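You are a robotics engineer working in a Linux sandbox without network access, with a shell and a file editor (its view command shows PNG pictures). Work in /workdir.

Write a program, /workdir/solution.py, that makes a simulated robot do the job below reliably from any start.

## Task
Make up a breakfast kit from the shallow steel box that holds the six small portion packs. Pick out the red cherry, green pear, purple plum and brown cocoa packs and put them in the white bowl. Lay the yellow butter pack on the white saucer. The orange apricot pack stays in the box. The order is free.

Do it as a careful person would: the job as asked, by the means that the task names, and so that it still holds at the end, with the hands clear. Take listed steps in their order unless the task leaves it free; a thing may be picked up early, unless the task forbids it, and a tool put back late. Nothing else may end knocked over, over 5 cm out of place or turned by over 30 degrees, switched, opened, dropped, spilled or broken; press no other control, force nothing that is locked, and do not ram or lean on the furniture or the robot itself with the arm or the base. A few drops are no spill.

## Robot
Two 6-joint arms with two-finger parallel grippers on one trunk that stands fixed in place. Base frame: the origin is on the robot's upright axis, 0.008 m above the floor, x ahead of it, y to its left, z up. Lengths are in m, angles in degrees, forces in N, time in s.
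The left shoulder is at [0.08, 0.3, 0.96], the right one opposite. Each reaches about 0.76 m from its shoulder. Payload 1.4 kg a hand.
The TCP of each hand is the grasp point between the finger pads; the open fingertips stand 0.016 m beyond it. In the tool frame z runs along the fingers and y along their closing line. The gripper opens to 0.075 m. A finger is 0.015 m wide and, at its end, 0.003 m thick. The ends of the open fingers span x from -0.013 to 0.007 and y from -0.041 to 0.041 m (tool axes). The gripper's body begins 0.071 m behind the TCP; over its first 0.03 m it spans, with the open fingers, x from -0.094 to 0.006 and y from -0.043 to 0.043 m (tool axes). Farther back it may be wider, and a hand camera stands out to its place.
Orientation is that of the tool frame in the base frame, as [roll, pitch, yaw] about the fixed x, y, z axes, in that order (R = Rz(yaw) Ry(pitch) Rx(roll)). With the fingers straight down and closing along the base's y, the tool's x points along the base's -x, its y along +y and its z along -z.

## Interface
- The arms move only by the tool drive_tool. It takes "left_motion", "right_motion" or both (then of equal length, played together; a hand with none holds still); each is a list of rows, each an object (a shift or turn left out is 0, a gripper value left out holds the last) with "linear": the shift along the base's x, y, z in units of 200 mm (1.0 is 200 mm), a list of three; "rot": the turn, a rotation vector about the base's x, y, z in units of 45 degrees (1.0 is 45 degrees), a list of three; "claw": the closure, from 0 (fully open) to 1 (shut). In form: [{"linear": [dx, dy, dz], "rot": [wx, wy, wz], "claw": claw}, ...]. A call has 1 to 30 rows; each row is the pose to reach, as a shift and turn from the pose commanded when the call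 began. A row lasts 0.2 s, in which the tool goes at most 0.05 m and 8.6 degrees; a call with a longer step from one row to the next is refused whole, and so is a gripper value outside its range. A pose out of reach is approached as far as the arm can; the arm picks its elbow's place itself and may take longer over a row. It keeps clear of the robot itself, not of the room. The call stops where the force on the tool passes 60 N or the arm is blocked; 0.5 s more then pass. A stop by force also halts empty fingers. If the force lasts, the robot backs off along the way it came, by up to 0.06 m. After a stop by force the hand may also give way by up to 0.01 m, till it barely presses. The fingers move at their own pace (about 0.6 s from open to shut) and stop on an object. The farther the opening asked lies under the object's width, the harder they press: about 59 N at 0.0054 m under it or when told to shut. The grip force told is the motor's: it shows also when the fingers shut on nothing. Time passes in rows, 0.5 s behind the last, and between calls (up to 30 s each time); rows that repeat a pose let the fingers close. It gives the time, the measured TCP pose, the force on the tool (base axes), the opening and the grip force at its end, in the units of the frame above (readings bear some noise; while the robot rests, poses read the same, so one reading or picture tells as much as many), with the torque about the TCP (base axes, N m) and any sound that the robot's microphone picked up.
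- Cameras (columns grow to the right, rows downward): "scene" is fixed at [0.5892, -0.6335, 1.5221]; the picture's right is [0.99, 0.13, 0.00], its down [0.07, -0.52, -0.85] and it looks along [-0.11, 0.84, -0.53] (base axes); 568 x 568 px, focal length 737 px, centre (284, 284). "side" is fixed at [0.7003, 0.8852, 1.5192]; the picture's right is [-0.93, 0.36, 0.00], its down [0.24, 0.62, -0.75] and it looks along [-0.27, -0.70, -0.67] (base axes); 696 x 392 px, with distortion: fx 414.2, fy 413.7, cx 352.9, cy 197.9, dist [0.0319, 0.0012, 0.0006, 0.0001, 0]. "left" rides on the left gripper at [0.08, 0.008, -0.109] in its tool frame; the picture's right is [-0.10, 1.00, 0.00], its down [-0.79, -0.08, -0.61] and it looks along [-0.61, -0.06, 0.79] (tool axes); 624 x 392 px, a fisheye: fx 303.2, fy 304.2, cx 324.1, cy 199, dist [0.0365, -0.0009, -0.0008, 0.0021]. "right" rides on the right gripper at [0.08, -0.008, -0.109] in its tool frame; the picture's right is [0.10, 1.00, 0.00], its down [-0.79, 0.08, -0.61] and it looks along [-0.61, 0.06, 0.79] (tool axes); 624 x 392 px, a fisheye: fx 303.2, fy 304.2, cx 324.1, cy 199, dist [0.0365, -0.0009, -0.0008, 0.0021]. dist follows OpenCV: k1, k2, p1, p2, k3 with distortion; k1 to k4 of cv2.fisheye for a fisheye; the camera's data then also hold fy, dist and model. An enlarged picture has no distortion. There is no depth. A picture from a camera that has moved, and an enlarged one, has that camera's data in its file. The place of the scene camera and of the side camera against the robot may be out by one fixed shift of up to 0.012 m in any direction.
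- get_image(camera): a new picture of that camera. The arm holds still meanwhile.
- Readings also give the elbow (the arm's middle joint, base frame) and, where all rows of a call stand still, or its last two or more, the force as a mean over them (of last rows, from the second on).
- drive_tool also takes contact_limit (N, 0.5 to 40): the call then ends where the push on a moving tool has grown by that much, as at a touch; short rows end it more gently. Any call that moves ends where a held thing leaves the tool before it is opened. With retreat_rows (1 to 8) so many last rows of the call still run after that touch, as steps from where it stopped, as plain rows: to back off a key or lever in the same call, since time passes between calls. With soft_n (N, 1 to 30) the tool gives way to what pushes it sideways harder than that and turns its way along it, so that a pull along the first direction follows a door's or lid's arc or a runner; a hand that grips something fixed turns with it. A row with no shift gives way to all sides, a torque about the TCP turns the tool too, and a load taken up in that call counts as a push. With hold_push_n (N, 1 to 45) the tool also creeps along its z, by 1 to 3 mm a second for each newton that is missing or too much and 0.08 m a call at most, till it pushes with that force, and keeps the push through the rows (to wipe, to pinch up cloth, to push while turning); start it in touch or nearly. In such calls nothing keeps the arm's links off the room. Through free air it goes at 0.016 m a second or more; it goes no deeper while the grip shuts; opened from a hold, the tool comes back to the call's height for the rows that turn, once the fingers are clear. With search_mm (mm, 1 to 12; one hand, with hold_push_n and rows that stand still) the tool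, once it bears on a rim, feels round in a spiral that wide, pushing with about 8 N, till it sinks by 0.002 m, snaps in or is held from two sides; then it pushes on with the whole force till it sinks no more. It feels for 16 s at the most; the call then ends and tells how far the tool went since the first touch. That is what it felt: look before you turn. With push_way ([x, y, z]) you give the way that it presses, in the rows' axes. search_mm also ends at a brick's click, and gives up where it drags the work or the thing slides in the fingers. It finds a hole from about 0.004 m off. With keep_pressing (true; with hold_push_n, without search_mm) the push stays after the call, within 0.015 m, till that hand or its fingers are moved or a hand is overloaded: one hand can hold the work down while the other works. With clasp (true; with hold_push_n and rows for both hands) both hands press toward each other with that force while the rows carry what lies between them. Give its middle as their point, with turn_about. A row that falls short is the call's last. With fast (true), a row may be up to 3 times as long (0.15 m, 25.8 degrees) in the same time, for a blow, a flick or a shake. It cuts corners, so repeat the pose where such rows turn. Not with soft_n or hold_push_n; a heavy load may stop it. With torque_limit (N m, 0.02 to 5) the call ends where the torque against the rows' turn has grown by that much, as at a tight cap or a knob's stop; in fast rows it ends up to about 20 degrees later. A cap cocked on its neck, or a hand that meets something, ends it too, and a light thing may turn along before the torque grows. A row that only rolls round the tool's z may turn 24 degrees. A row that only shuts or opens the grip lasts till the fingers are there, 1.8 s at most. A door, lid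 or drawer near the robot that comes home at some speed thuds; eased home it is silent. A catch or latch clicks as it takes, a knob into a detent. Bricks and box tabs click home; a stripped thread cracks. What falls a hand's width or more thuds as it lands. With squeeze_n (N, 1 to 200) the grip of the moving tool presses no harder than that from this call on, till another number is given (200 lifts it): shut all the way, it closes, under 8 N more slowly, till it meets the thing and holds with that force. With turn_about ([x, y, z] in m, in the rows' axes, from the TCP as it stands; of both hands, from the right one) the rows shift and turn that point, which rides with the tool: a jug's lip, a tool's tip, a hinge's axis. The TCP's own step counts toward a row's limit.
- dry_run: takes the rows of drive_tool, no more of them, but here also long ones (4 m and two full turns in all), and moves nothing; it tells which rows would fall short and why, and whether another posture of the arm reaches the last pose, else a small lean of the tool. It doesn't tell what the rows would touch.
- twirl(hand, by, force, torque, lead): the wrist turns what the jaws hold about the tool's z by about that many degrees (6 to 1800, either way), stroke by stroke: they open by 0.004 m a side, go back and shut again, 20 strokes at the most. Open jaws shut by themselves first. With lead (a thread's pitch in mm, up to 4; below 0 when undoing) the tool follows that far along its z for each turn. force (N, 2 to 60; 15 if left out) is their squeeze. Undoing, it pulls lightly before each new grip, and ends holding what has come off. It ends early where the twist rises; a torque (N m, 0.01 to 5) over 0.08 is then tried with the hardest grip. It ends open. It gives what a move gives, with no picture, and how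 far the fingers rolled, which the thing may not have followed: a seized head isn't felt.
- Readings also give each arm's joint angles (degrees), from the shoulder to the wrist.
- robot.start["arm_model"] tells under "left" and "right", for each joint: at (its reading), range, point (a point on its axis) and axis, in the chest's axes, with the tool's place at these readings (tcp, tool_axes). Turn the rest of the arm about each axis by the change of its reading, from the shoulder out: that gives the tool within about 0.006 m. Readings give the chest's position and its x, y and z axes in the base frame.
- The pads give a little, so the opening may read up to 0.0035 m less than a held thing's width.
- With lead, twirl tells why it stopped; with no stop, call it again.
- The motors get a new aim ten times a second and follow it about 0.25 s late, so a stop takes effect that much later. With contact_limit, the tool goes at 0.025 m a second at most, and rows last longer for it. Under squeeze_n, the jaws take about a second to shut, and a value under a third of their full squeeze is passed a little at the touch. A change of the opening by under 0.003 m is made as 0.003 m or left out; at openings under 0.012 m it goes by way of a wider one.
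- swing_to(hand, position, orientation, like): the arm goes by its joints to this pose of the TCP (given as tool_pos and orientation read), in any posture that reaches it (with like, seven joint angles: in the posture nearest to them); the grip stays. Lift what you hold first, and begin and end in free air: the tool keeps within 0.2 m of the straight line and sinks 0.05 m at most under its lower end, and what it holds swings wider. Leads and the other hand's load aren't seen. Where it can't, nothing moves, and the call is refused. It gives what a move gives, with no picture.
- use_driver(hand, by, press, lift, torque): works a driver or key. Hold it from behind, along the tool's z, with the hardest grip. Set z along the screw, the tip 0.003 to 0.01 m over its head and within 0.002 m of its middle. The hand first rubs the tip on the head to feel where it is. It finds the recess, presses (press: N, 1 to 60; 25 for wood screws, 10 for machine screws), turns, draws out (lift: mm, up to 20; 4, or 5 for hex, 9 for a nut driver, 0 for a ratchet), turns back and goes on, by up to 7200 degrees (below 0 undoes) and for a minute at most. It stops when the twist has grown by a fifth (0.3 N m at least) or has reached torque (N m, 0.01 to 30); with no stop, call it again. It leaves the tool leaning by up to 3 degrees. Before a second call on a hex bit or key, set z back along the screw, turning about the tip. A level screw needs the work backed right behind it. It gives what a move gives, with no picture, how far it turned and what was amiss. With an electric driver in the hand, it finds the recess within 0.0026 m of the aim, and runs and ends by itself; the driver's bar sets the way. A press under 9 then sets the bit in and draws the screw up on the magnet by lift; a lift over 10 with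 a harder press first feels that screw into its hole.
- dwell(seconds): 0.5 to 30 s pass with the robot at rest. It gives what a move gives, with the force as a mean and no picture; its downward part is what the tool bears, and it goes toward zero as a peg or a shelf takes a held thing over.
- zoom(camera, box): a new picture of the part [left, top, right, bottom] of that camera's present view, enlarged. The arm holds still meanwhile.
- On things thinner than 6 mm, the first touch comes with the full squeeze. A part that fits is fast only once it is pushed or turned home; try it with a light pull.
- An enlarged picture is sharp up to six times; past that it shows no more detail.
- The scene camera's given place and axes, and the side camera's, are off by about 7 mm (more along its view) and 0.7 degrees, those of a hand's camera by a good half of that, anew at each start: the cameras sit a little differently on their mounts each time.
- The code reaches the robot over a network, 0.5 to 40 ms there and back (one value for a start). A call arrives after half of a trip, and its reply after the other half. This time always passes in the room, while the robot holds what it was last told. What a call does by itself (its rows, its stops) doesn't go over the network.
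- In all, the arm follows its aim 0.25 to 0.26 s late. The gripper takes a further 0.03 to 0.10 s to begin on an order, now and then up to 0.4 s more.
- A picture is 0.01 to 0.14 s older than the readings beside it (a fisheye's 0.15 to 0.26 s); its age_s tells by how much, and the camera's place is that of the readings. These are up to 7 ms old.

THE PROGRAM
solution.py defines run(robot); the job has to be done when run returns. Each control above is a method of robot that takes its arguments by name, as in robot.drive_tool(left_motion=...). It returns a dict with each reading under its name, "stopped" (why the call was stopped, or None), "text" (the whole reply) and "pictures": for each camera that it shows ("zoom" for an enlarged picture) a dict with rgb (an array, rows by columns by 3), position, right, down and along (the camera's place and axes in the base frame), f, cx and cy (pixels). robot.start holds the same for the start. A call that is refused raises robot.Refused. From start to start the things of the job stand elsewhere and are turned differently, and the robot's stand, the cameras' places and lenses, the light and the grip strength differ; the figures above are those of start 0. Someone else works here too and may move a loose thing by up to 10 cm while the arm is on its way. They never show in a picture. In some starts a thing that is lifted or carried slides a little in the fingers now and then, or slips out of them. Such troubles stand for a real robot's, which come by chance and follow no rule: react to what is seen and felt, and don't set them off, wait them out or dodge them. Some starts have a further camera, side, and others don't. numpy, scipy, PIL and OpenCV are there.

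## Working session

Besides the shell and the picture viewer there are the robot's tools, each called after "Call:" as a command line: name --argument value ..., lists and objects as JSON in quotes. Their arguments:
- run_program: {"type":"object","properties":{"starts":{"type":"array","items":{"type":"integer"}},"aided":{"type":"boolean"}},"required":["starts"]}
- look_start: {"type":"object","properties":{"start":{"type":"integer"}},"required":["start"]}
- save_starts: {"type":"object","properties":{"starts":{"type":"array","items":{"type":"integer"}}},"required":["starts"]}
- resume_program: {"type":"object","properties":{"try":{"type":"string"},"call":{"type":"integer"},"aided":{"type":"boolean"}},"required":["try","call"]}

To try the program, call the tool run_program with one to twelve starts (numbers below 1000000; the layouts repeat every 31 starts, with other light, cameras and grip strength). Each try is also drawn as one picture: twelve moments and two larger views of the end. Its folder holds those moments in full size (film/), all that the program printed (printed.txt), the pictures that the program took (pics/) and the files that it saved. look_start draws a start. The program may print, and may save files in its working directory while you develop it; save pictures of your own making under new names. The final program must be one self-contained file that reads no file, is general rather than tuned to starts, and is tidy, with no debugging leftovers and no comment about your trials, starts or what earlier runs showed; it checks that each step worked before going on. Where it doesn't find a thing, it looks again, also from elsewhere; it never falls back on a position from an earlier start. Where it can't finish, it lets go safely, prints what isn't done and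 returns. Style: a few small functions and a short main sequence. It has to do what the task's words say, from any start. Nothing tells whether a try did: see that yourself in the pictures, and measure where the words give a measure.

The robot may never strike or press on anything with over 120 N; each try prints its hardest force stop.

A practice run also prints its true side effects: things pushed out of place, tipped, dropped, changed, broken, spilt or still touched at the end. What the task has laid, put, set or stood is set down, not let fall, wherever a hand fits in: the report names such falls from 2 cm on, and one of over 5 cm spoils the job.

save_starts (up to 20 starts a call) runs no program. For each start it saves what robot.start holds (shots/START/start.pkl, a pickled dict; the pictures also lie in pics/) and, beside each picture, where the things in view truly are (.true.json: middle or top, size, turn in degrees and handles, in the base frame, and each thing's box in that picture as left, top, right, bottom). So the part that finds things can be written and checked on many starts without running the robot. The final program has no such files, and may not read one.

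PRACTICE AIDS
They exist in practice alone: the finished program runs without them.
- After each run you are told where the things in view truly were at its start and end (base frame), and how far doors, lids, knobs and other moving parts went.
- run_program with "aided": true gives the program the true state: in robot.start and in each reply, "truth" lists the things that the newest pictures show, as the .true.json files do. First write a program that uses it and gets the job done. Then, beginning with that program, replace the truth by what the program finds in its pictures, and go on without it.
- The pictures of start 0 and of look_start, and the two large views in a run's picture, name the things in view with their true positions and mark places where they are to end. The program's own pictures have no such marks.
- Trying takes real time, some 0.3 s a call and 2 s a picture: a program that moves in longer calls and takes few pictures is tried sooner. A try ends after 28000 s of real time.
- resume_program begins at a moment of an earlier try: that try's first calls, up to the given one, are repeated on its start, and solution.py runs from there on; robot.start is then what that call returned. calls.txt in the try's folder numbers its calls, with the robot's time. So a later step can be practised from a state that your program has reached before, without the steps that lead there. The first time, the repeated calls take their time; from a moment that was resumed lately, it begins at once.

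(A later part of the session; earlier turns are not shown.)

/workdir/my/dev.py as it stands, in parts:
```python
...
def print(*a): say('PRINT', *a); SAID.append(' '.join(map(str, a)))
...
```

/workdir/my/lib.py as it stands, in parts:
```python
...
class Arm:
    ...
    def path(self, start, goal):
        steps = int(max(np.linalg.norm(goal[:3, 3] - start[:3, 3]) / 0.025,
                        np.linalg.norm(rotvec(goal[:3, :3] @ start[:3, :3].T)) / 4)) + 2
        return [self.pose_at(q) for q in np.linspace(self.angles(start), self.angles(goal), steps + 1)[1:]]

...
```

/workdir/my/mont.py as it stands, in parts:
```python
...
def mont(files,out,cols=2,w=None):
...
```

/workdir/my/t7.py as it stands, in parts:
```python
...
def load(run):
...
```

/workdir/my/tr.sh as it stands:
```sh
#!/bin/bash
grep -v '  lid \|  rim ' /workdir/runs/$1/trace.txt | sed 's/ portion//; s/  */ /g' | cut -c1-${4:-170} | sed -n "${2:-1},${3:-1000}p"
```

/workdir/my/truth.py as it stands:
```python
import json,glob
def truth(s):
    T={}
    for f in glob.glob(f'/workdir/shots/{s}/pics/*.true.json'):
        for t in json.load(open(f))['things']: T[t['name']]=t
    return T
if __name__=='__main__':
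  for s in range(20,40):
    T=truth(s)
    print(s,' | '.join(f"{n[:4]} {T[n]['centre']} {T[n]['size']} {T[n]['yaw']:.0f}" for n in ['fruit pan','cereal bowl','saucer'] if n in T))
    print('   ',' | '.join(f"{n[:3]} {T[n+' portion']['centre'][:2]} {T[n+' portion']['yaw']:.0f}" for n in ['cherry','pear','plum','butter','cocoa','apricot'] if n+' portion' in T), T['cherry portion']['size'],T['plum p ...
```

```bash
cd /workdir; cat my/job.py
```

```text
# ---------------------------------------------------------------- the map

class Scene:
    """Poses of the packs' middles, and of the rims of box, bowl and saucer."""

    def __init__(self):
        self.pose, self.size, self.radius = {}, {}, {}
        self.scale, self.untouched = 1.0, set(INK)

    @property
    def counter(self):
        return self.pose["box"][2, 3] - BOX[2]

    @property
    def level(self):
        return self.counter + TRAVEL_HEIGHT

    def place(self, name):
        return self.pose[name][:3, 3]

    def lid(self, name):
        return self.pose[name] @ frame(p=UP * PACK[2] / 2)

    def note(self, name, pose):
        """Notes a pack with its axes renamed, so that z is the one that points up most."""
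        order = np.roll(range(3), 2 - np.abs(pose[2, :3]).argmax())
        R = pose[:3, order] * ([1, 1, 1] if pose[2, order[2]] > 0 else [1, -1, -1])
        self.pose[name], self.size[name] = frame(R, pose[:3, 3]), (PACK * [self.scale, self.scale, 1])[order]

    def note_lid(self, name, lid):
        self.note(name, lid @ frame(p=-UP * PACK[2] / 2))

    def heights(self, points, skip=None):
        """The height of what lies under each point."""
        def outside(name, size):
            local = (points - self.place(name)) @ levelled(self.pose[name])[:3, :2]
            return np.maximum(np.abs(local[..., 0]) - size[0] / 2, np.abs(local[..., 1]) - size[1] / 2)

        top = np.interp(outside("box", BOX), [-BOX_RIM - 0.005, -BOX_RIM - 0.001, 0.002, 0.003],
                        [BOX_FLOOR, BOX[2], BOX[2], 0])
        for kind, r in self.radius.items():
            x, y, _ = np.moveaxis(points - self.place(kind), -1, 0)
            top = np.maximum(top, np.interp(np.hypot(x, y), [DISH_FLAT[kind] * r, r, r + 0.009, r + 0.01],
                                            [DISH_FLOOR[kind], DISH_HEIGHT[kind], DISH_HEIGHT[kind], 0]))
        top += self.counter
        for name, size in self.size.items():
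            if name != skip:
                normal = self.pose[name][:3, 2]
                face = points[..., 2] + ((self.place(name) - points) @ normal + size[2] / 2) / normal[2]
                top = np.maximum(top, face - 5 * outside(name, size).clip(0))
        return top

    def lies_in(self, name, holder):
        x, y, z = apply(np.linalg.inv(self.pose[holder]), self.place(name))
        if holder == "box":
            return abs(x) < BOX[0] / 2 and abs(y) < BOX[1] / 2
        return np.hypot(x, y) < self.radius[holder] - (0.01 if holder == "bowl" else 0.02)

    def follow(self, lids):
        """Moves the box and its packs as far as the lids agree that they have moved."""
        old = {n: self.lid(n) for n in lids if n in self.size}
        shifts = {n: lids[n][:3, 3] - old[n][:3, 3] for n in old}
        moves = [levelled(lids[n]) @ np.linalg.inv(levelled(old[n])) for n in old]
        groups = [[n for n in old if np.linalg.norm(apply(move, old[n][:3, 3]) - lids[n][:3, 3]) < 0.008]
                  for move in moves]
        group = max(groups, key=lambda g: len(g) - np.linalg.norm(shifts[g[0]]), default=[])
        if len(group) > 1 or any(np.linalg.norm(shifts[n]) < 0.012 for n in group):
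            R = rot("Z", heading(sum(lids[n][:3, :3] @ old[n][0, :3] for n in group)))
            move = frame(R, np.mean([lids[n][:3, 3] - R @ old[n][:3, 3] for n in group], 0))
            trace("follow", group, heading(R[:, 0]), (apply(move, self.place("box")) - self.place("box")) * 1000)
            for name in ["box", *self.size]:
                if name == "box" or self.lies_in(name, "box") or name in self.untouched:
                    self.pose[name] = move @ self.pose[name]
            for kind in self.radius:
                self.pose[kind][2, 3] = self.counter + DISH_HEIGHT[kind]


def enlarge(look, view, spot, radius):
    box = view.box_around(spot, radius)
    return look(box) if min(box[2] - box[0], box[3] - box[1]) > 12 else view


def survey_box(scene, look, view):
    """Finds the packs by colour and print, then the box around them, whose size gives the scale."""
    for spot in colour_spots(view, "pear", np.array([0.3, 0, SHOULDER[2] - 0.1]), 0.75, 5):
        close = enlarge(look, view, spot, 0.19)
        lids = find_lids(close, lid_guesses(close, frame(p=spot), 0.17, 1.0), 1.0)
        if len(lids) < 3:
            continue
        middle = np.median([lid[:3, 3] for lid in lids.values()], 0)
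        _, box = find_box(close, middle + UP * (BOX[2] - BOX_FLOOR - PACK[2]), np.arange(0, 180, 1.5))
        yaws = heading(box[:3, 0]) + np.arange(-1.5, 1.6, 0.5)
        match, box = max((find_box(close, close.eye + (box[:3, 3] - close.eye) * k, yaws)
                          for k in np.arange(0.94, 1.065, 0.0075)), key=lambda hit: hit[0])
        trace("box", match, box[:3, 3], list(lids))
        if match > 0.35:
            scene.pose["box"], height = box, box[2, 3] - BOX[2] + BOX_FLOOR + PACK[2]
            scene.scale = (height - close.eye[2]) / (middle[2] - close.eye[2])
            for name, lid in lids.items():
                scene.note_lid(name, frame(levelled(lid)[:3, :3], along_ray(close.eye, lid[:3, 3], height)))
            return


def survey_dishes(scene, look, view, kinds):
    """Tells the bowl by its yellow rim and the saucer by its blue one."""
    centre, kinds = scene.place("box"), set(kinds)
    for spot in find_circles(view, centre, 0.5, np.arange(0.058, 0.081, 0.003), 6):
        if kinds and (rim := fit_rim(enlarge(look, view, spot, 0.1), spot, 0.068)):
            middle, radius, warmth = rim
            kind = "bowl" if warmth > 0 else "saucer"
            middle = along_ray(view.eye, middle, scene.counter + DISH_HEIGHT[kind])
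            radius *= (middle[2] - view.eye[2]) / (centre[2] - view.eye[2])
            if kind in kinds and abs(warmth) > 0.12 and abs(radius / DISH_RADIUS[kind] - 1) < 0.15:
                scene.pose[kind], scene.radius[kind] = frame(p=middle), radius
                kinds.remove(kind)
    return not kinds


def fixed_cameras(robot):
    return [lambda box=None, camera=camera: View(take_picture(robot, camera, box))
            for camera in ("scene", "side") if camera in robot.start["pictures"]]


def viewpoints(robot, arms):
    """Ways to look: by the fixed cameras, then by each hand from several places high up."""
    yield from fixed_cameras(robot)
    for arm in arms:
        for azimuth in (0, 25, -25):
            pose = frame(tool_axes(azimuth, 25), arm.shoulder + 0.38 * way(azimuth) + 0.08 * UP)
            arm.travel(pose, SHOULDER[2])
            yield arm.look
    yield from fixed_cameras(robot)


def survey(robot, arms):
    scene = Scene()
    for look in viewpoints(robot, arms):
        view = look()
        if "box" not in scene.pose:
            survey_box(scene, look, view)
        if "box" in scene.pose and survey_dishes(scene, look, view, set(DISH_RADIUS) - set(scene.radius)):
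            break
    trace("survey", scene)
    return scene


# ---------------------------------------------------------------- planning

def posed(R, p, points):
    return points @ np.swapaxes(R, -1, -2) + p[:, None]


def plan_view(arm, scene, spot, distance):
    """A pose from which the hand camera sees the spot beyond the fingertips, as steeply as can be."""
    tilt, farther = combinations(np.arange(15, 61, 2.5), np.arange(0, 0.4, 0.01))
    R = tool_axes(heading(spot - arm.shoulder), tilt)
    p = spot - R @ HAND_CAMERA - (distance + farther[:, None]) * (R @ [-0.38, 0, 0.925])
    too_low = posed(R, p, arm.points())[..., 2].min(1) < scene.level
    best = (arm.strain(R, p) * 0.1 + 10 * too_low + tilt / 100 + 4 * farther).argmin()
    return arm.above(frame(R[best], p[best]), 0)


def plan_grasp(arm, scene, name, wanted_tilt):
    """The tool pose and the opening that take the pack with the least risk."""
    side, swivel, lean, tilt, back, bias, room = combinations(
        range(4), [0, -20, 20], [0, -10, 10], np.arange(10, 56, 2.5), [0, 0.12, 0.24, -0.2],
        [0, -0.002, 0.002], [0.007, 0.005, 0.003])
    size, azimuth = scene.size[name], heading(scene.pose[name][:3, 0]) + 90 * side
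    length, width = size[side % 2], size[1 - side % 2]
    gap = width + 2 * room + 0.0005 * np.abs(swivel)
    R = tool_axes(azimuth + swivel, tilt, lean)
    tip = scene.place(name) - (back * length + 0.005)[:, None] * way(azimuth) + bias[:, None] * R[..., 1]
    p = tip - R @ FINGERTIP + UP * (np.abs(R[:, 2, 1]) * gap / 2 + 0.0005 - size[2] / 2)[:, None]
    cost = (arm.strain(R, p) + tilt / 30 + (np.maximum(wanted_tilt - tilt, 0) / 20) ** 2 + 3 * np.abs(back)
            + 150 * (0.007 - room + np.abs(bias)) + np.abs(swivel) / 15 + np.abs(lean) / 8)
    best = (np.inf,)
    for part in np.array_split(np.argsort(cost), 40):
        if cost[part[0]] >= best[0]:
            break
        shut = hand_points(0)
        points = posed(R[part], p[part], shut + (hand_points(1) - shut) * gap[part, None, None])
        hit = (scene.heights(points, name) - points[..., 2]).max(1).clip(0)
        best = min(best, *zip(cost[part] + 300 * hit, hit, part))
    if best[0] == np.inf or best[1] > 0.008:
        raise Setback("the fingers can't get at it")
    i = best[2]
    trace("grasp", name, best[0], dict(hit=best[1] * 1000, side=side[i], sw=swivel[i], lean=lean[i], tilt=tilt[i], back=back[i], bias=bias[i] * 1000, room=room[i] * 1000, span=arm.joints(R[i], p[i])[1]))
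    return frame(R[i], p[i]), gap[i], width[i]


def plan_release(arm, scene, name, held):
    """The tool pose that sets the held pack down lowest and flattest in its dish."""
    kind = JOB[name]
    others = sum(scene.lies_in(n, kind) for n in scene.size if n != name)
    outward = heading(scene.place(kind) - arm.shoulder)
    azimuth, tilt, lean, nearer = combinations(outward + np.arange(-30, 31, 15), np.arange(10, 71, 2.5),
                                               [0, -10, 10], np.arange(0, 0.036, 0.007))
    R = tool_axes(azimuth, tilt, lean)
    aside = (kind == "bowl") * 0.017 * (-1) ** others * way(azimuth + 90)
    p = scene.place(kind) + aside - nearer[:, None] * way(outward) - R @ held[:3, 3]
    pack = apply(held, block(scene.size[name]))
    points = posed(R, p, np.r_[pack, hand_points(arm.gap + 0.008)])
    rise = scene.heights(points, name) - points[..., 2]
    p[:, 2] += rise.max(1) + 0.002
    fall, slant = rise.max(1) - rise[:, :len(pack)].max(1), np.degrees(np.arccos((R @ held[:3, 2])[:, 2].clip(-1, 1)))
    height = p[:, 2] + (R @ held[:3, 3])[:, 2] - scene.counter
    cost = (arm.strain(R, p) + 100 * fall + 60 * height + (slant / 25) ** 2 + 40 * nearer
            + np.abs(azimuth - outward) / 100 + np.abs(lean) / 30)
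    i = cost.argmin()
    if cost[i] == np.inf:
        raise Setback(f"the {kind} is out of reach")
    trace("release", name, cost[i], dict(az=azimuth[i] - outward, tilt=tilt[i], lean=lean[i], near=nearer[i] * 1000, fall=fall[i] * 1000, slant=slant[i], height=height[i] * 1000, span=arm.joints(R[i], p[i])[1]))
    return frame(R[i], p[i])


def tilt_to_reach(arm, spot):
    tilt = np.arange(10, 71, 2.5)
    strain = arm.strain(tool_axes(heading(spot - arm.shoulder), tilt), spot)
    return tilt[(strain.clip(0, 100) + tilt / 10 - (strain == np.inf) * tilt / 5).argmin()]


# ---------------------------------------------------------------- the steps

def sight_lids(arm, scene, spot):
    """Measures the lids around the spot. Those that lie flat show the hand's skew and the map's shift."""
    view = arm.look(AT_FINGERTIPS)
    known = [(0.6, n, scene.lid(n)) for n in scene.size if view.shows(scene.place(n))]
    guesses = lid_guesses(view, frame(p=spot + UP * PACK[2] / 2), 0.15, scene.scale)
    lids = find_lids(view, [*guesses, *known], scene.scale)
    flat = [n for n in lids if n in scene.untouched and lids[n][2, 2] > 0.98]
    if flat:
        R, tcp = turn(np.degrees(np.cross(np.median([lids[n][:3, 2] for n in flat], 0), UP))), arm.pose[:3, 3]
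        fix = frame(R, tcp - R @ tcp)
        arm.skew, view.pose, lids = R @ arm.skew, fix @ view.pose, {n: fix @ lid for n, lid in lids.items()}
        scene.follow({n: lids[n] for n in flat})
    for name, lid in lids.items():
        scene.note_lid(name, lid)
    trace("packs", arm, scene, list(lids))
    return view, lids


def sight_pack(arm, scene, name, spot):
    """Measures the pack by its print, also where it leans; failing that, by its colour."""
    view, lids = sight_lids(arm, scene, spot)
    if name in lids:
        return True
    for patch in sorted(colour_spots(view, name, spot, 0.11, 2), key=lambda patch: np.linalg.norm(patch - spot)):
        planes = [frame(turn(slope * way(axis)), patch) for slope in (30, 60, 90) for axis in range(0, 360, 45)]
        facing = [T for T in planes if T[:3, 2] @ (view.eye - patch) > 0.3 * np.linalg.norm(view.eye - patch)]
        leaning = find_lids(view, [g for T in facing for g in lid_guesses(view, T, 0.02, scene.scale) if g[1] == name],
                            scene.scale)
        if name in leaning:
            scene.note_lid(name, leaning[name])
        elif (pose := fit_body(view, name, patch, scene.heights(patch, name))) is not None:
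            scene.note(name, pose)
        else:
            continue
        scene.untouched.discard(name)
        trace("packs", arm, scene, [name])
        return True
    return False


def sight_dish(arm, scene, kind):
    view, radius = arm.look(), scene.radius[kind]
    for spot in find_circles(view, scene.place(kind), 0.12, radius * np.array([0.94, 0.98, 1.02]), 3):
        rim = fit_rim(view, spot, radius)
        if rim and abs(rim[1] / radius - 1) < 0.12:
            shift = frame(p=rim[0] - scene.place(kind))
            for name in [n for n in scene.size if scene.lies_in(n, kind)] + [kind]:
                scene.pose[name] = shift @ scene.pose[name]
            trace("dish", scene, kind, shift[:3, 3] * 1000, rim[1] / radius, rim[2])
            return True
    trace("no dish", kind)
    return False


def places_to_look(robot, scene, name):
    """Where the pack should be, then wherever the fixed cameras show its colour, then all around."""
    spot = scene.place(name if name in scene.pose else "box").copy()
    yield from ((spot, 0.2), (spot, 0.3))
    for look in fixed_cameras(robot):
        yield from ((patch, 0.22) for patch in colour_spots(look(), name, spot, 0.25, 2))
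    yield from ((scene.place(holder), 0.28) for holder in ("box", "bowl", "saucer"))


def locate_pack(arm, scene, name):
    for spot, distance in places_to_look(arm.robot, scene, name):
        arm.travel(plan_view(arm, scene, spot, distance), scene.level, FULL_GAP)
        if sight_pack(arm, scene, name, spot):
            return
    raise Setback("it isn't to be seen")


def locate_dish(arm, scene, kind):
    for distance in (0.2, 0.3):
        arm.travel(plan_view(arm, scene, scene.place(kind), distance), scene.level)
        if sight_dish(arm, scene, kind):
            return
    if not any(survey_dishes(scene, look, look(), [kind]) for look in fixed_cameras(arm.robot)):
        raise Setback(f"the {kind} isn't to be seen")


def approach(arm, scene, name):
    """Brings the open fingers over the pack and looks again; gives the grasp and the width to expect."""
    wanted_tilt = tilt_to_reach(arm, scene.place(JOB[name]) * [1, 1, 0] + UP * (scene.counter + 0.025))
    for _ in range(3):
        grasp, gap, width = plan_grasp(arm, scene, name, wanted_tilt)
        arm.travel(arm.above(grasp, HOVER), scene.level, gap)
        expected, size = levelled(scene.pose[name]), scene.size[name]
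        if not sight_pack(arm, scene, name, scene.place(name)):
            break
        change = levelled(scene.pose[name]) @ np.linalg.inv(expected)
        if np.linalg.norm(scene.place(name) - expected[:3, 3]) < 0.015 and abs(heading(change[:3, 0])) < 10:
            return arm.above(change @ grasp, 0), width
    raise Setback("it doesn't lie where it did")


def pick(arm, scene, name, grasp, width):
    """Closes the fingers on the pack; gives its pose in the hand."""
    scene.untouched.discard(name)
    arm.move(arm.above(grasp, 0.022))
    arm.move(grasp)
    if arm.pose[2, 3] > grasp[2, 3] + 0.008:
        raise Setback("the fingers didn't get down beside it")
    gap = arm.gap
    arm.set_gap(0)
    if abs(arm.gap - width) > 0.006:
        arm.set_gap(gap)
        raise Setback("the fingers didn't close on it")
    held = np.linalg.inv(arm.pose) @ scene.pose[name]
    held[1, 3] = 0
    arm.load = apply(held, block(scene.size[name]))
    return held


def lower_into_dish(arm, scene, name, held):
    locate_dish(arm, scene, JOB[name])
    for _ in range(3):
        expected = scene.place(JOB[name])
        arm.travel(arm.clear_of(plan_release(arm, scene, name, held), scene.level), scene.level)
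        if not sight_dish(arm, scene, JOB[name]):
            locate_dish(arm, scene, JOB[name])
        if np.linalg.norm(scene.place(JOB[name]) - expected) < 0.015:
            break
    release = plan_release(arm, scene, name, held)
    arm.travel(arm.above(release, 0.02), scene.level)
    arm.move(release)


def let_go(arm, scene, name, held):
    """Opens the fingers and lifts them clear; notes where the pack should now be."""
    pose, arm.load = arm.pose @ held, None
    pose[2, 3] = min(pose[2, 3], scene.heights(pose[:3, 3], name) + 0.015)
    scene.pose[name] = pose
    arm.set_gap(arm.gap + 0.009)
    arm.move(arm.above(arm.pose, 0.03))


def carry(arm, scene, name):
    """Takes the pack to its dish. After a setback, a pack still in the hand is put back."""
    grasp, width = approach(arm, scene, name)
    held = pick(arm, scene, name, grasp, width)
    try:
        lower_into_dish(arm, scene, name, held)
    except Setback:
        arm.set_gap(0)
        if arm.gap > width / 2:
            arm.travel(arm.above(grasp, 0.003), scene.level)
        raise
    finally:
        let_go(arm, scene, name, held)


def serve(arm, scene, name):
    """Tries till the pack is seen to lie in its dish."""
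    for tries_left in range(4, -1, -1):
        try:
            locate_pack(arm, scene, name)
            if scene.lies_in(name, JOB[name]):
                locate_dish(arm, scene, JOB[name])
                if scene.lies_in(name, JOB[name]):
                    return True
            if tries_left:
                carry(arm, scene, name)
        except Setback as setback:
            print(f"{name}: {setback}")
    return False


def run(robot):
    arms = [Arm(robot, "left"), Arm(robot, "right")]
    scene = survey(robot, arms)
    arm = min(arms, key=lambda a: np.linalg.norm(a.shoulder - scene.place("box")))
    arm.travel(plan_view(arm, scene, scene.place("box"), 0.28), scene.level + 0.02, FULL_GAP)
    sight_lids(arm, scene, scene.place("box") - UP * 0.019)
    left = list(JOB)
    for _ in range(2):
        left = [name for name in left if not serve(arm, scene, name)]
    arm.travel(arm.clear_of(arm.home, scene.level + 0.03), scene.level + 0.03)
    print("not done:" if left else "done", *left)
```

```bash
cd /workdir; cat my/t11.py; cat my/t10.py; cat my/t7.py; cat my/t8.py; ls runs; ls runs/009_start1 runs/009_start1/pics | head -60
```

```text
import sys;sys.path.insert(0,'my')
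from t7 import *;from mont import mont;import json
from truth import truth
def pic(f):
    d=json.load(open(f[:-3]+'json'));d['rgb']=cv2.imread(f)[...,::-1];return View(d)
if __name__=='__main__':
  ims=[]
  for s in (1,19,26,30):
    v=pic(f'runs/009_start{s}/pics/002_zoom.png');T=truth(s);c=np.add(T['cocoa portion']['centre'],[-0.03,0,0.007])
    lids=find_lids(v,lid_guesses(v,frame(p=c),0.17,1),1);mid=np.median([l[:3,3] for l in lids.values()],0)
    m,box=find_box(v,mid+UP*0.0115,np.arange(0,180,1.5));yaws=heading(box[:3,0])+np.arange(-1.5,1.6,0.5)
    F=[find_box(v,v.eye+(box[:3,3]-v.eye)*k,yaws) for k in np.arange(0.94,1.065,0.0075)]
    print(s,T['cocoa portion']['size'],np.round([f[0] for f in F],2));b=max(F,key=lambda f:f[0])[1]
    im=np.ascontiguousarray(v.lens['rgb'])
    for i in (0,BOX_RIM): cv2.polylines(im,[np.rint(v.pixel(apply(b,block([BOX[0]-2*i,BOX[1]-2*i,0],(2,2,1))[[0,1,3,2]]))).astype('i4')],True,(255,0,0),1)
    ims.append(im)
  mont(ims,'my/a.png',2)
import sys;sys.path.insert(0,'my')
from t7 import *;from mont import mont
from truth import truth
lib.trace=lambda t,*a:print('   ',t,*a) if t in('body',) else None
class A: 
    skew=np.eye(3)
L={e['n']:e for e in load('runs/008_start0')}
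for n,name in ((53,'pear'),(55,'pear'),(75,'plum'),(96,'cocoa')):
    e=L[n];a=A();a.pose=e['tool'];a.look=lambda b:e['view'];s=e['scene'];t=time.time()
    print(n,sight_pack(a,s,name,s.place(name)),s.place(name),s.pose[name][:3,2],e['truth'][name+' portion']['centre'],e['truth'][name+' portion']['tilt'],time.time()-t)
ims=[]
for n in (7,96):
    v=L[n]['view'];G=(L[n]['scene'].place('box') if n==7 else L[n]['scene'].place('bowl'))+grid(200,200,0.0015)
    ims+=[v.sample(v.rgb,G).astype('u1')]+[np.repeat((ink_map(v,k,G)*255).astype('u1')[...,None],3,2) for k in INK]
mont(ims,'my/a.png',7)
bad=0
for s in range(40):
  d=pickle.load(open(f'shots/{s}/start.pkl','rb'));T=truth(s)
  for cam in ('scene','side'):
    S=colour_spots(View(d['pictures'][cam]),'pear',np.array([0.3,0,0.86]),0.75,5);e=[np.linalg.norm((p-T['pear portion']['centre'])[:2]) for p in S]
    if not e or e[0]>0.05: print(s,cam,np.round(e,2))
import sys;sys.path.insert(0,'my')
import lib,pickle,time,glob;from lib import *
np.set_printoptions(precision=3,suppress=True,linewidth=200)
def load(run):
    L=pickle.load(open(f'{run}/log.pkl','rb'))
    import json
    files=sorted(f for f in glob.glob(f'{run}/pics/*.png') if not f.split('/')[-1].startswith('000'))
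    pos={f:np.array(json.load(open(f[:-3]+'json'))['position']) for f in files}
    for e in L:
        f=[f for f in files if np.abs(pos[f]-e['lens']['position']).max()<1e-6 and json.load(open(f[:-3]+'json'))['f']==e['lens']['f']][0];files.remove(f)
        v=View(dict(e['lens'],rgb=cv2.imread(f)[...,::-1]));v.pose=e['pose'];e['view']=v;e['file']=f
        if e['scene']: s=Scene();s.__dict__=e['scene'];e['scene']=s
    return L
if __name__=='__main__':
  for e in load('runs/007_start0')[:6]:
    v=e['view'];t=time.time();G=list(lid_guesses(v,e['scene'].place('box')-[0,0,0.0115],0.15,1));t1=time.time()
    print(e['file'],len(G),list(find_lids(v,G,1)),round(t1-t,1),round(time.time()-t1,1))
import sys;sys.path.insert(0,'my')
import lib,pickle,time;from lib import *;from truth import truth
np.set_printoptions(precision=3,suppress=True,linewidth=200)
lib.trace=lambda t,*a:print('   ',t,*[{k:round(float(v),3) for k,v in x.items()} if isinstance(x,dict) else x for x in a])
class R: pass
def world(s):
    T=truth(s);w=Scene();z=T['saucer']['foot_top_z'][0]
    for n in JOB: w.note_lid(n,frame(rot('Z',T[n+' portion']['yaw']),np.add(T[n+' portion']['centre'],[0,0,0.007])))
    c=w.pose['cocoa'];w.note_lid('apricot',c@frame(p=[0,0.09,0.007]));w.pose['box']=c@frame(rot('Z',90),[0.0375,0,0.0187])
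    for k,n in(('bowl','cereal bowl'),('saucer','saucer')): w.pose[k]=frame(p=[*T[n]['centre'][:2],z+DISH_HEIGHT[k]]);w.radius[k]=DISH_RADIUS[k]
    r=R();r.start=pickle.load(open(f'shots/{s}/start.pkl','rb'))
    return w,Arm(r,'right' if s%31==30 else 'left')
if __name__=='__main__':
  for s in map(int,sys.argv[1:]):
    w,a=world(s);print(s)
    q,sp=a.joints(a.pose[:3,:3],a.pose[:3,3]);assert np.abs(a.pose_at(q)-a.pose).max()<1e-6
    for n in JOB:
        t=time.time();wt=tilt_to_reach(a,w.place(JOB[n])*[1,1,0]+UP*(w.counter+0.025))
        g,gap,wd=plan_grasp(a,w,n,wt);held=np.linalg.inv(g)@w.pose[n];a.reading=dict(a.reading);a.reading[a.hand+'_grip_width']=wd;t1=time.time()
        r=plan_release(a,w,n,held);w.pose[n]=r@held
        v=plan_view(a,w,w.place(JOB[n]),0.2)
        if n in('cherry','butter'):print('  ',n,wt,'view',v[:3,3]-w.place(JOB[n]),np.degrees(np.arccos(-v[2,2])).round(),round(t1-t,1),round(time.time()-t1,1))
003_start0
004_start0
005_start0
006_start19
007_start0
008_start0
009_start1
009_start19
009_start26
009_start30
runs/009_start1:
calls.txt
drv.pkl
film
film.png
log.pkl
pics
printed.txt
solution.py
trace.txt

runs/009_start1/pics:
000_left.json
000_left.png
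000_right.json
000_right.png
000_scene.json
000_scene.png
000_side.json
000_side.png
001_scene.json
001_scene.png
002_zoom.json
002_zoom.png
003_zoom.json
003_zoom.png
004_zoom.json
004_zoom.png
008_zoom.json
008_zoom.png
010_zoom.json
010_zoom.png
014_zoom.json
014_zoom.png
018_zoom.json
018_zoom.png
021_zoom.json
021_zoom.png
025_zoom.json
025_zoom.png
029_zoom.json
029_zoom.png
032_zoom.json
032_zoom.png
036_zoom.json
036_zoom.png
040_zoom.json
040_zoom.png
042_zoom.json
042_zoom.png
046_zoom.json
046_zoom.png
057_zoom.json
057_zoom.png
061_zoom.json
061_zoom.png
069_left.json
069_left.png
071_left.json
071_left.png
```

```bash
cd /workdir; for s in 1 19; do echo == $s; my/tr.sh 009_start$s 1 60 200; done
```

```text
== 1
 box 0.691 [0.618 0.191 0.859] ['apricot', 'pear', 'cocoa', 'plum', 'butter', 'cherry']
survey scale 1.04 bowl=0.0725 saucer=0.0674 box [ 5 33 -27] apr [ 12 34 -26] pea [ 9 40 -26] coc [ 12 38 -26] plu [ 8 36 -26] but [ 12 44 -26] che [ 9 44 -26] bow [ 12 52 -28] sau [ 7 25 -27]
#5 to [0.399 0.299 0.951] tilt 0.583 err [-0.5 -0.2 1.6] Fz -1.8 gap 0.0749 
#6 to [0.538 0.207 0.988] tilt 22.5 err [ 4. -2.2 -2.3] Fz -3.2 gap 0.0749 
 mount 0.789 [ 1.947 1.699 -0.271]
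 follow ['cherry', 'pear', 'butter'] 0.709 [ 2.272 -45.936 23.808]
 #7 packs skew [2.4 3.3 0. ] che [ 9 -3 -2] pea [10 -7 -3] but [14 -1 -3] box [ 7 -13 -3]
#8 to [0.549 0.242 0.962] tilt 17.5 err [-3.6 2.1 -4.2] Fz -1.7 gap 0.0749 
 mount 0.924 [ 1.599 1.663 -0.228]
 follow ['butter', 'cherry', 'pear'] 0.406 [1.99 2.31 0.054]
 #9 packs skew [ 1.9 3.6 -0. ] but [15 1 -4] che [11 -1 -2] pea [12 -4 -2] box [ 9 -10 -3]
 grasp cherry 1.52 hit=0 side=2 sw=0 lean=0 tilt=32.5 back=0 bias=0 room=5 span=0.419
#10 to [0.579 0.24 0.954] tilt 32.5 err [-0.3 0.5 3.6] Fz 1.8 gap 0.0479 
#11 to [0.579 0.24 0.909] tilt 32.5 err [-0.5 -0.3 -1.2] Fz 1.7 gap 0.0448 
 follow ['cocoa'] -0.821 [-1.895 -2.695 7.416]
 #12 packs skew [ 2.3 3.8 -0. ] coc [14 -8 5] box [ 7 -13 5]
 body cherry -0.345 [0.561 0.247 0.881] [90. 0. 0.]
PRINT cherry: it doesn't lie where it did
#13 to [0.579 0.239 0.962] tilt 32.4 err [0.9 0.1 2.4] Fz -2.1 gap 0.0448 
#14 to [0.55 0.241 0.969] tilt 17.5 err [-0.7 0.6 -0.5] Fz -3.1 gap 0.0749 
 follow ['cherry', 'pear'] 0.741 [ 2.054 3.234 -6.839]
 #15 packs skew [ 2.1 3.2 -0. ] che [11 0 -2] pea [12 -3 -1] box [ 9 -10 -2]
 grasp cherry 1.52 hit=0 side=2 sw=0 lean=0 tilt=32.5 back=0 bias=0 room=5 span=0.421
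#16 to [0.58 0.24 0.955] tilt 32.5 err [-0.3 0.5 -2.1] Fz -2.1 gap 0.0509 
#17 to [0.58 0.24 0.91] tilt 32.5 err [-0.2 -1.4 1.3] Fz 1.7 gap 0.0448 
 follow ['cocoa'] -0.833 [-1.486 -3.512 5.769]
 #18 packs skew [ 2.4 3.8 -0. ] coc [15 -8 4] box [ 8 -13 3]
 body cherry -0.305 [0.564 0.247 0.88 ] [90. 0. 0.]
PRINT cherry: it doesn't lie where it did
#19 to [0.58 0.239 0.961] tilt 31.5 err [ 0.6 -0.4 2.6] Fz -2.3 gap 0.0448 
#20 to [0.551 0.241 0.968] tilt 17.5 err [ 0.4 -0.4 -1.4] Fz -3.4 gap 0.0749 
 follow ['cherry', 'pear'] 0.858 [ 1.431 3.526 -5.744]
 #21 packs skew [ 2.1 3.2 -0. ] che [11 0 -2] pea [12 -4 -1] box [ 9 -10 -2]
 grasp cherry 1.52 hit=0 side=2 sw=0 lean=0 tilt=32.5 back=0 bias=0 room=5 span=0.421
#22 to [0.58 0.24 0.955] tilt 32.5 err [-0.5 0.3 -3.1] Fz 0.2 gap 0.0509 
#23 to [0.58 0.24 0.91] tilt 32.5 err [-0.8 0.8 1.4] Fz 1.9 gap 0.0448 
 #24 packs skew [ 2.1 3.2 -0. ] box [ 9 -10 -2]
 body cherry -0.295 [0.582 0.247 0.874] [90. 0. 0.]
PRINT cherry: it doesn't lie where it did
#25 to [0.579 0.241 0.955] tilt 32.4 err [ 0.8 -0.1 2.2] Fz -1.2 gap 0.0448 
#26 to [0.551 0.244 0.962] tilt 17.5 err [ 1.4 -0.2 -1.9] Fz -1.4 gap 0.0749 
 follow ['butter', 'cherry', 'pear', 'apricot'] -0.124 [-0.293 0.518 0.132]
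 #27 packs skew [ 2.1 3.4 -0. ] but [16 2 -3] che [11 0 -2] pea [12 -4 -2] apr [17 -6 -1] box [ 9 -9 -2]
 grasp cherry 1.25 hit=0 side=2 sw=0 lean=0 tilt=30 back=0 bias=0 room=7 span=0.431
#28 to [0.58 0.24 0.955] tilt 30 err [-1.5 0.4 -0.2] Fz 1.4 gap 0.0513 
#29 to [0.58 0.24 0.91] tilt 30 err [-0.2 0.6 0.4] Fz 0.7 gap 0.0483 
 #30 packs skew [ 2.1 3.4 -0. ] box [ 9 -9 -2]
 body cherry -0.27 [0.584 0.245 0.875] [90. 0. 0.]
PRINT cherry: it doesn't lie where it did
#31 to [0.58 0.241 0.955] tilt 29.8 err [ 1.1 -1.1 2.3] Fz -2.2 gap 0.0483 
#32 to [0.551 0.244 0.962] tilt 17.5 err [0.3 1.1 0.1] Fz -1.5 gap 0.0749 
 follow ['butter', 'pear', 'cherry', 'apricot'] -0.00245 [-0.024 -0.128 0.034]
 #33 packs skew [ 2.1 3.4 -0. ] but [16 2 -3] pea [12 -4 -1] che [11 0 -2] apr [17 -6 -1] box [ 9 -9 -2]
#34 to [0.544 0.168 0.96 ] tilt 20 err [-1. -1.9 -4.4] Fz 1.7 gap 0.0749 
 follow ['cocoa', 'butter', 'pear', 'cherry', 'plum'] -0.234 [-2.937 -2.766 2.405]
 #35 packs skew [2.6 3.1 0. ] coc [12 -6 1] but [13 -1 0] pea [10 -7 0] che [ 8 -3 1] plu [ 10 -10 1] box [ 6 -12 0]
 grasp pear 1.22 hit=0 side=2 sw=0 lean=0 tilt=32.5 back=0 bias=0 room=7 span=0.432
#36 to [0.573 0.154 0.957] tilt 32.5 err [-0.3 2.5 1.3] Fz -1.3 gap 0.0479 
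#37 to [0.573 0.154 0.912] tilt 32.5 err [ 0.1 -1.4 0.9] Fz 2.5 gap 0.0479 
 follow ['pear', 'cherry', 'plum'] -0.299 [-2.56 0.777 4.024]
== 19
 box 0.809 [0.63 0.126 0.894] ['pear', 'apricot', 'plum', 'cocoa', 'butter', 'cherry']
survey scale 1 bowl=0.0702 saucer=0.0677 box [-4 2 0] pea [-5 2 0] apr [-6 1 0] plu [-7 2 0] coc [-6 1 0] but [-4 2 0] che [-4 2 0] bow [-2 3 -1] sau [-9 2 -1]
#5 to [0.396 0.298 0.985] tilt 0.361 err [-2. -0.3 1.9] Fz -1.4 gap 0.075 
#6 to [0.537 0.155 1.011] tilt 30 err [ 7.5 -2.3 -1.6] Fz 2.1 gap 0.075 
 mount 0.959 [ 5.871 4.595 -6.513]
 follow ['pear', 'plum', 'cocoa', 'cherry', 'apricot', 'butter'] 2.28 [10.686 1.913 -5.049]
 #7 packs skew [ 0.7 -1.9 0. ] pea [ 5 2 -5] plu [ 6 2 -4] coc [ 5 4 -5] che [ 3 3 -5] apr [ 8 4 -5] but [ 5 6 -6] box [ 7 4 -5]
#8 to [0.556 0.219 0.961] tilt 25 err [-1.5 0.3 2.2] Fz 1.5 gap 0.075 
 follow ['pear', 'cherry', 'butter', 'apricot'] 0.278 [ 1.677 0.995 -0.101]
 #9 packs skew [ 0.8 -1.9 -0. ] pea [ 7 2 -5] che [ 4 4 -5] but [ 8 6 -7] apr [ 8 6 -4] box [ 9 5 -5]
 grasp cherry 0.979 hit=0 side=2 sw=0 lean=0 tilt=27.5 back=0 bias=0 room=7 span=0.488
#10 to [0.591 0.214 0.96 ] tilt 27.5 err [-3.7 1.3 -5.1] Fz -4.3 gap 0.0481 
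#11 to [0.6 0.212 0.915] tilt 27.5 err [-0.4 1.1 5.1] Fz 1.4 gap 0.0481 
 follow ['cocoa', 'cherry', 'pear'] -0.303 [-0.201 -3.553 1.253]
 #12 packs skew [ 0.6 -1.8 -0. ] coc [ 8 1 -5] che [ 4 1 -3] pea [ 6 -1 -3] box [ 8 2 -4]
#13 to [0.599 0.209 0.903] tilt 27.5 err [-1.9 -0.1 -6.1] Fz 1.2 gap 0.0481 
#14 to [0.599 0.209 0.881] tilt 27.5 err [0.3 1.3 3. ] Fz 0.1 gap 0.0481 
#15 to [0.599 0.211 0.884] tilt 27.5 err [ 0.1 -0.3 -0.7] Fz -0.9 gap 0.0334 
 TRUE cherry [0.596, 0.209, 0.954] 173 1 was [0.603, 0.208, 0.875]
#16 to [0.59 0.212 0.964] tilt 27.7 err [-0. -2.1 -0. ] Fz -1.7 gap 0.0334 
 TRUE cherry [0.593, 0.38, 0.974] -173 5 was [0.596, 0.209, 0.954]
#17 to [0.588 0.378 0.983] tilt 32.5 err [ 0.6 -0.1 -2. ] Fz 2.1 gap 0.0334 
 #18 dish bow [-1 0 -5] [ 1.252 -3.251 0. ] 0.995 0.0607
 release cherry 1.89 az=0 tilt=32.5 lean=0 near=0 fall=0 slant=4.77 height=30.9 span=0.49
 TRUE cherry [0.617, 0.4, 0.956] -173 4 was [0.593, 0.38, 0.974]
#19 to [0.61 0.395 0.965] tilt 32.5 err [0.4 0.4 0.4] Fz -1 gap 0.0334 
 #20 dish bow [ 2 -4 -5] [ 3.256 -3.206 0. ] 1.02 0.162
 release cherry 1.89 az=0 tilt=32.5 lean=0 near=0 fall=0 slant=4.77 height=30.9 span=0.492
 TRUE cherry [0.621, 0.397, 0.913] -173 5 was [0.617, 0.4, 0.956]
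#21 to [0.618 0.393 0.922] tilt 32.5 err [-0.9 0.6 -1.5] Fz 1 gap 0.0334 
 TRUE cherry [0.622, 0.395, 0.898] -174 5 was [0.621, 0.397, 0.913]
#22 to [0.618 0.393 0.902] tilt 32.5 err [-0.6 -0.7 2.6] Fz 0.7 gap 0.0334 
 TRUE cherry [0.624, 0.394, 0.885] -172 0 was [0.622, 0.395, 0.898]
#23 to [0.618 0.392 0.905] tilt 32.8 err [-0.3 0.5 -0.4] Fz -0.1 gap 0.0424 
#24 to [0.617 0.393 0.934] tilt 32.7 err [2.6 0.6 0. ] Fz -3.2 gap 0.0424 
#25 to [0.614 0.392 0.961] tilt 32.7 err [-0.3 -1.1 -1.4] Fz -2 gap 0.0424 
#26 to [0.584 0.387 0.963] tilt 30 err [2.1 0.2 0.9] Fz -0.5 gap 0.075 
 #27 packs skew [ 0.6 -1.8 -0. ] che [ 4 -2 -3] box [ 8 2 -4]
#28 to [0.589 0.372 0.981] tilt 35 err [-2.3 -0.2 2.2] Fz 0.6 gap 0.075 
 #29 dish bow [-1 -2 -5] [-3.114 1.139 0. ] 0.994 0.0634
#30 to [0.552 0.144 0.962] tilt 25 err [-0.5 -1.8 -1.3] Fz -4.5 gap 0.075 
 follow ['pear', 'plum', 'cocoa', 'butter'] 0.121 [-3.939 3.412 -1.329]
 #31 packs skew [ 0.2 -2.7 0. ] pea [ 3 2 -5] plu [ 4 3 -5] coc [ 4 5 -6] but [ 3 6 -6] box [ 4 5 -5]
 grasp pear 1.02 hit=0 side=2 sw=0 lean=0 tilt=30 back=0 bias=0 room=7 span=0.489
#32 to [0.579 0.135 0.96 ] tilt 30 err [0.2 1.4 1.4] Fz -3.7 gap 0.048 
#33 to [0.588 0.132 0.914] tilt 30 err [-1.1 1.8 1.1] Fz -0.7 gap 0.048 
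 follow ['pear', 'plum'] -0.21 [ 1.615 -2.025 1.834]
 #34 packs skew [ 0.5 -1.9 0. ] pea [ 4 1 -3] plu [ 6 0 -3] box [ 6 3 -4]
#35 to [0.59 0.13 0.903] tilt 30 err [ 0.2 -0.5 0.9] Fz 0.4 gap 0.048 
#36 to [0.59 0.13 0.881] tilt 30 err [0.4 0.6 0.1] Fz -1.6 gap 0.048 
#37 to [0.59 0.131 0.881] tilt 30 err [0. 0.1 0.2] Fz -0.3 gap 0.0334 
 TRUE pear [0.588, 0.131, 0.948] 174 1 was [0.594, 0.128, 0.876]
#38 to [0.581 0.134 0.963] tilt 30.1 err [ 1.3 -1.1 -6.6] Fz 0.5 gap 0.0334 
 TRUE pear [0.593, 0.376, 0.977] -174 2 was [0.588, 0.131, 0.948]
#39 to [0.589 0.373 0.984] tilt 32.5 err [ 0.2 1. -0.7] Fz 1.5 gap 0.0334 
 #40 dish bow [-1 -1 -5] [0.101 1.632 0. ] 0.997 0.0598
 release pear 2.27 az=0 tilt=32.5 lean=0 near=0 fall=0 slant=2.35 height=37.7 span=0.492
 TRUE pear [0.619, 0.364, 0.957] -174 2 was [0.593, 0.376, 0.977]
#41 to [0.615 0.362 0.963] tilt 32.5 err [-1.1 -2. 1. ] Fz -3.1 gap 0.0334 
 #42 dish bow [ 0 -4 -5] [ 0.993 -3.027 0. ] 1 0.124
```

```bash
cd /workdir; cat my/mont.py; cat > my/t12.py <<'E'
import sys;sys.path.insert(0,'my')
from t7 import *;from mont import mont
ims=[]
for run in ('009_start1','009_start19','009_start26','009_start30'):
    L=load('runs/'+run);k=0
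    for e in L:
        T=e['tool'];s=e['scene'];h=T[2,3]-s.counter
        if h<0.07 and e['gap']>0.04 and k<12:
            k+=1
            if k in(1,5,6,8): print(run,e['n'],e['file'][-12:],round(h,3),np.degrees(np.arccos(-T[2,2])).round());ims.append(cv2.resize(e['view'].lens['rgb'].copy(),(465,375),interpolation=cv2.INTER_AREA))
mont(ims,'my/a.png',4)
E
python3 my/t12.py
```

```text
import sys,cv2,numpy as np
def mont(files,out,cols=2,w=None):
    ims=[cv2.imread(f) if isinstance(f,str) else f[...,::-1].copy() for f in files]
    if w: ims=[cv2.resize(i,(w,int(i.shape[0]*w/i.shape[1])),interpolation=cv2.INTER_AREA if w<i.shape[1] else cv2.INTER_CUBIC) for i in ims]
    for i,f in zip(ims,files):
        if isinstance(f,str): cv2.putText(i,f.split('/')[-1][:-4],(4,14),0,.45,(0,255,255),1)
    H=max(i.shape[0] for i in ims);W=max(i.shape[1] for i in ims)
    ims=[cv2.copyMakeBorder(i,0,H-i.shape[0],0,W-i.shape[1],0) for i in ims]
    while len(ims)%cols: ims.append(ims[0]*0)
    cv2.imwrite(out,np.vstack([np.hstack(ims[k:k+cols]) for k in range(0,len(ims),cols)]))
if __name__=='__main__': mont(sys.argv[4:],sys.argv[1],int(sys.argv[2]),int(sys.argv[3]))
009_start1 12 014_zoom.png 0.055 33.0
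009_start1 38 046_zoom.png 0.056 33.0
009_start1 50 061_zoom.png 0.053 33.0
009_start1 95 116_zoom.png 0.058 35.0
009_start19 12 014_zoom.png 0.061 28.0
009_start19 84 103_zoom.png 0.064 45.0
009_start19 111 135_zoom.png 0.066 46.0
009_start19 125 151_zoom.png 0.056 53.0
009_start26 12 014_zoom.png 0.054 47.0
009_start26 38 047_zoom.png 0.055 48.0
009_start26 44 054_zoom.png 0.054 45.0
009_start26 56 069_zoom.png 0.054 45.0
009_start30 12 014_zoom.png 0.047 42.0
009_start30 38 048_zoom.png 0.052 43.0
009_start30 44 056_zoom.png 0.053 43.0
009_start30 56 072_zoom.png 0.053 43.0
```

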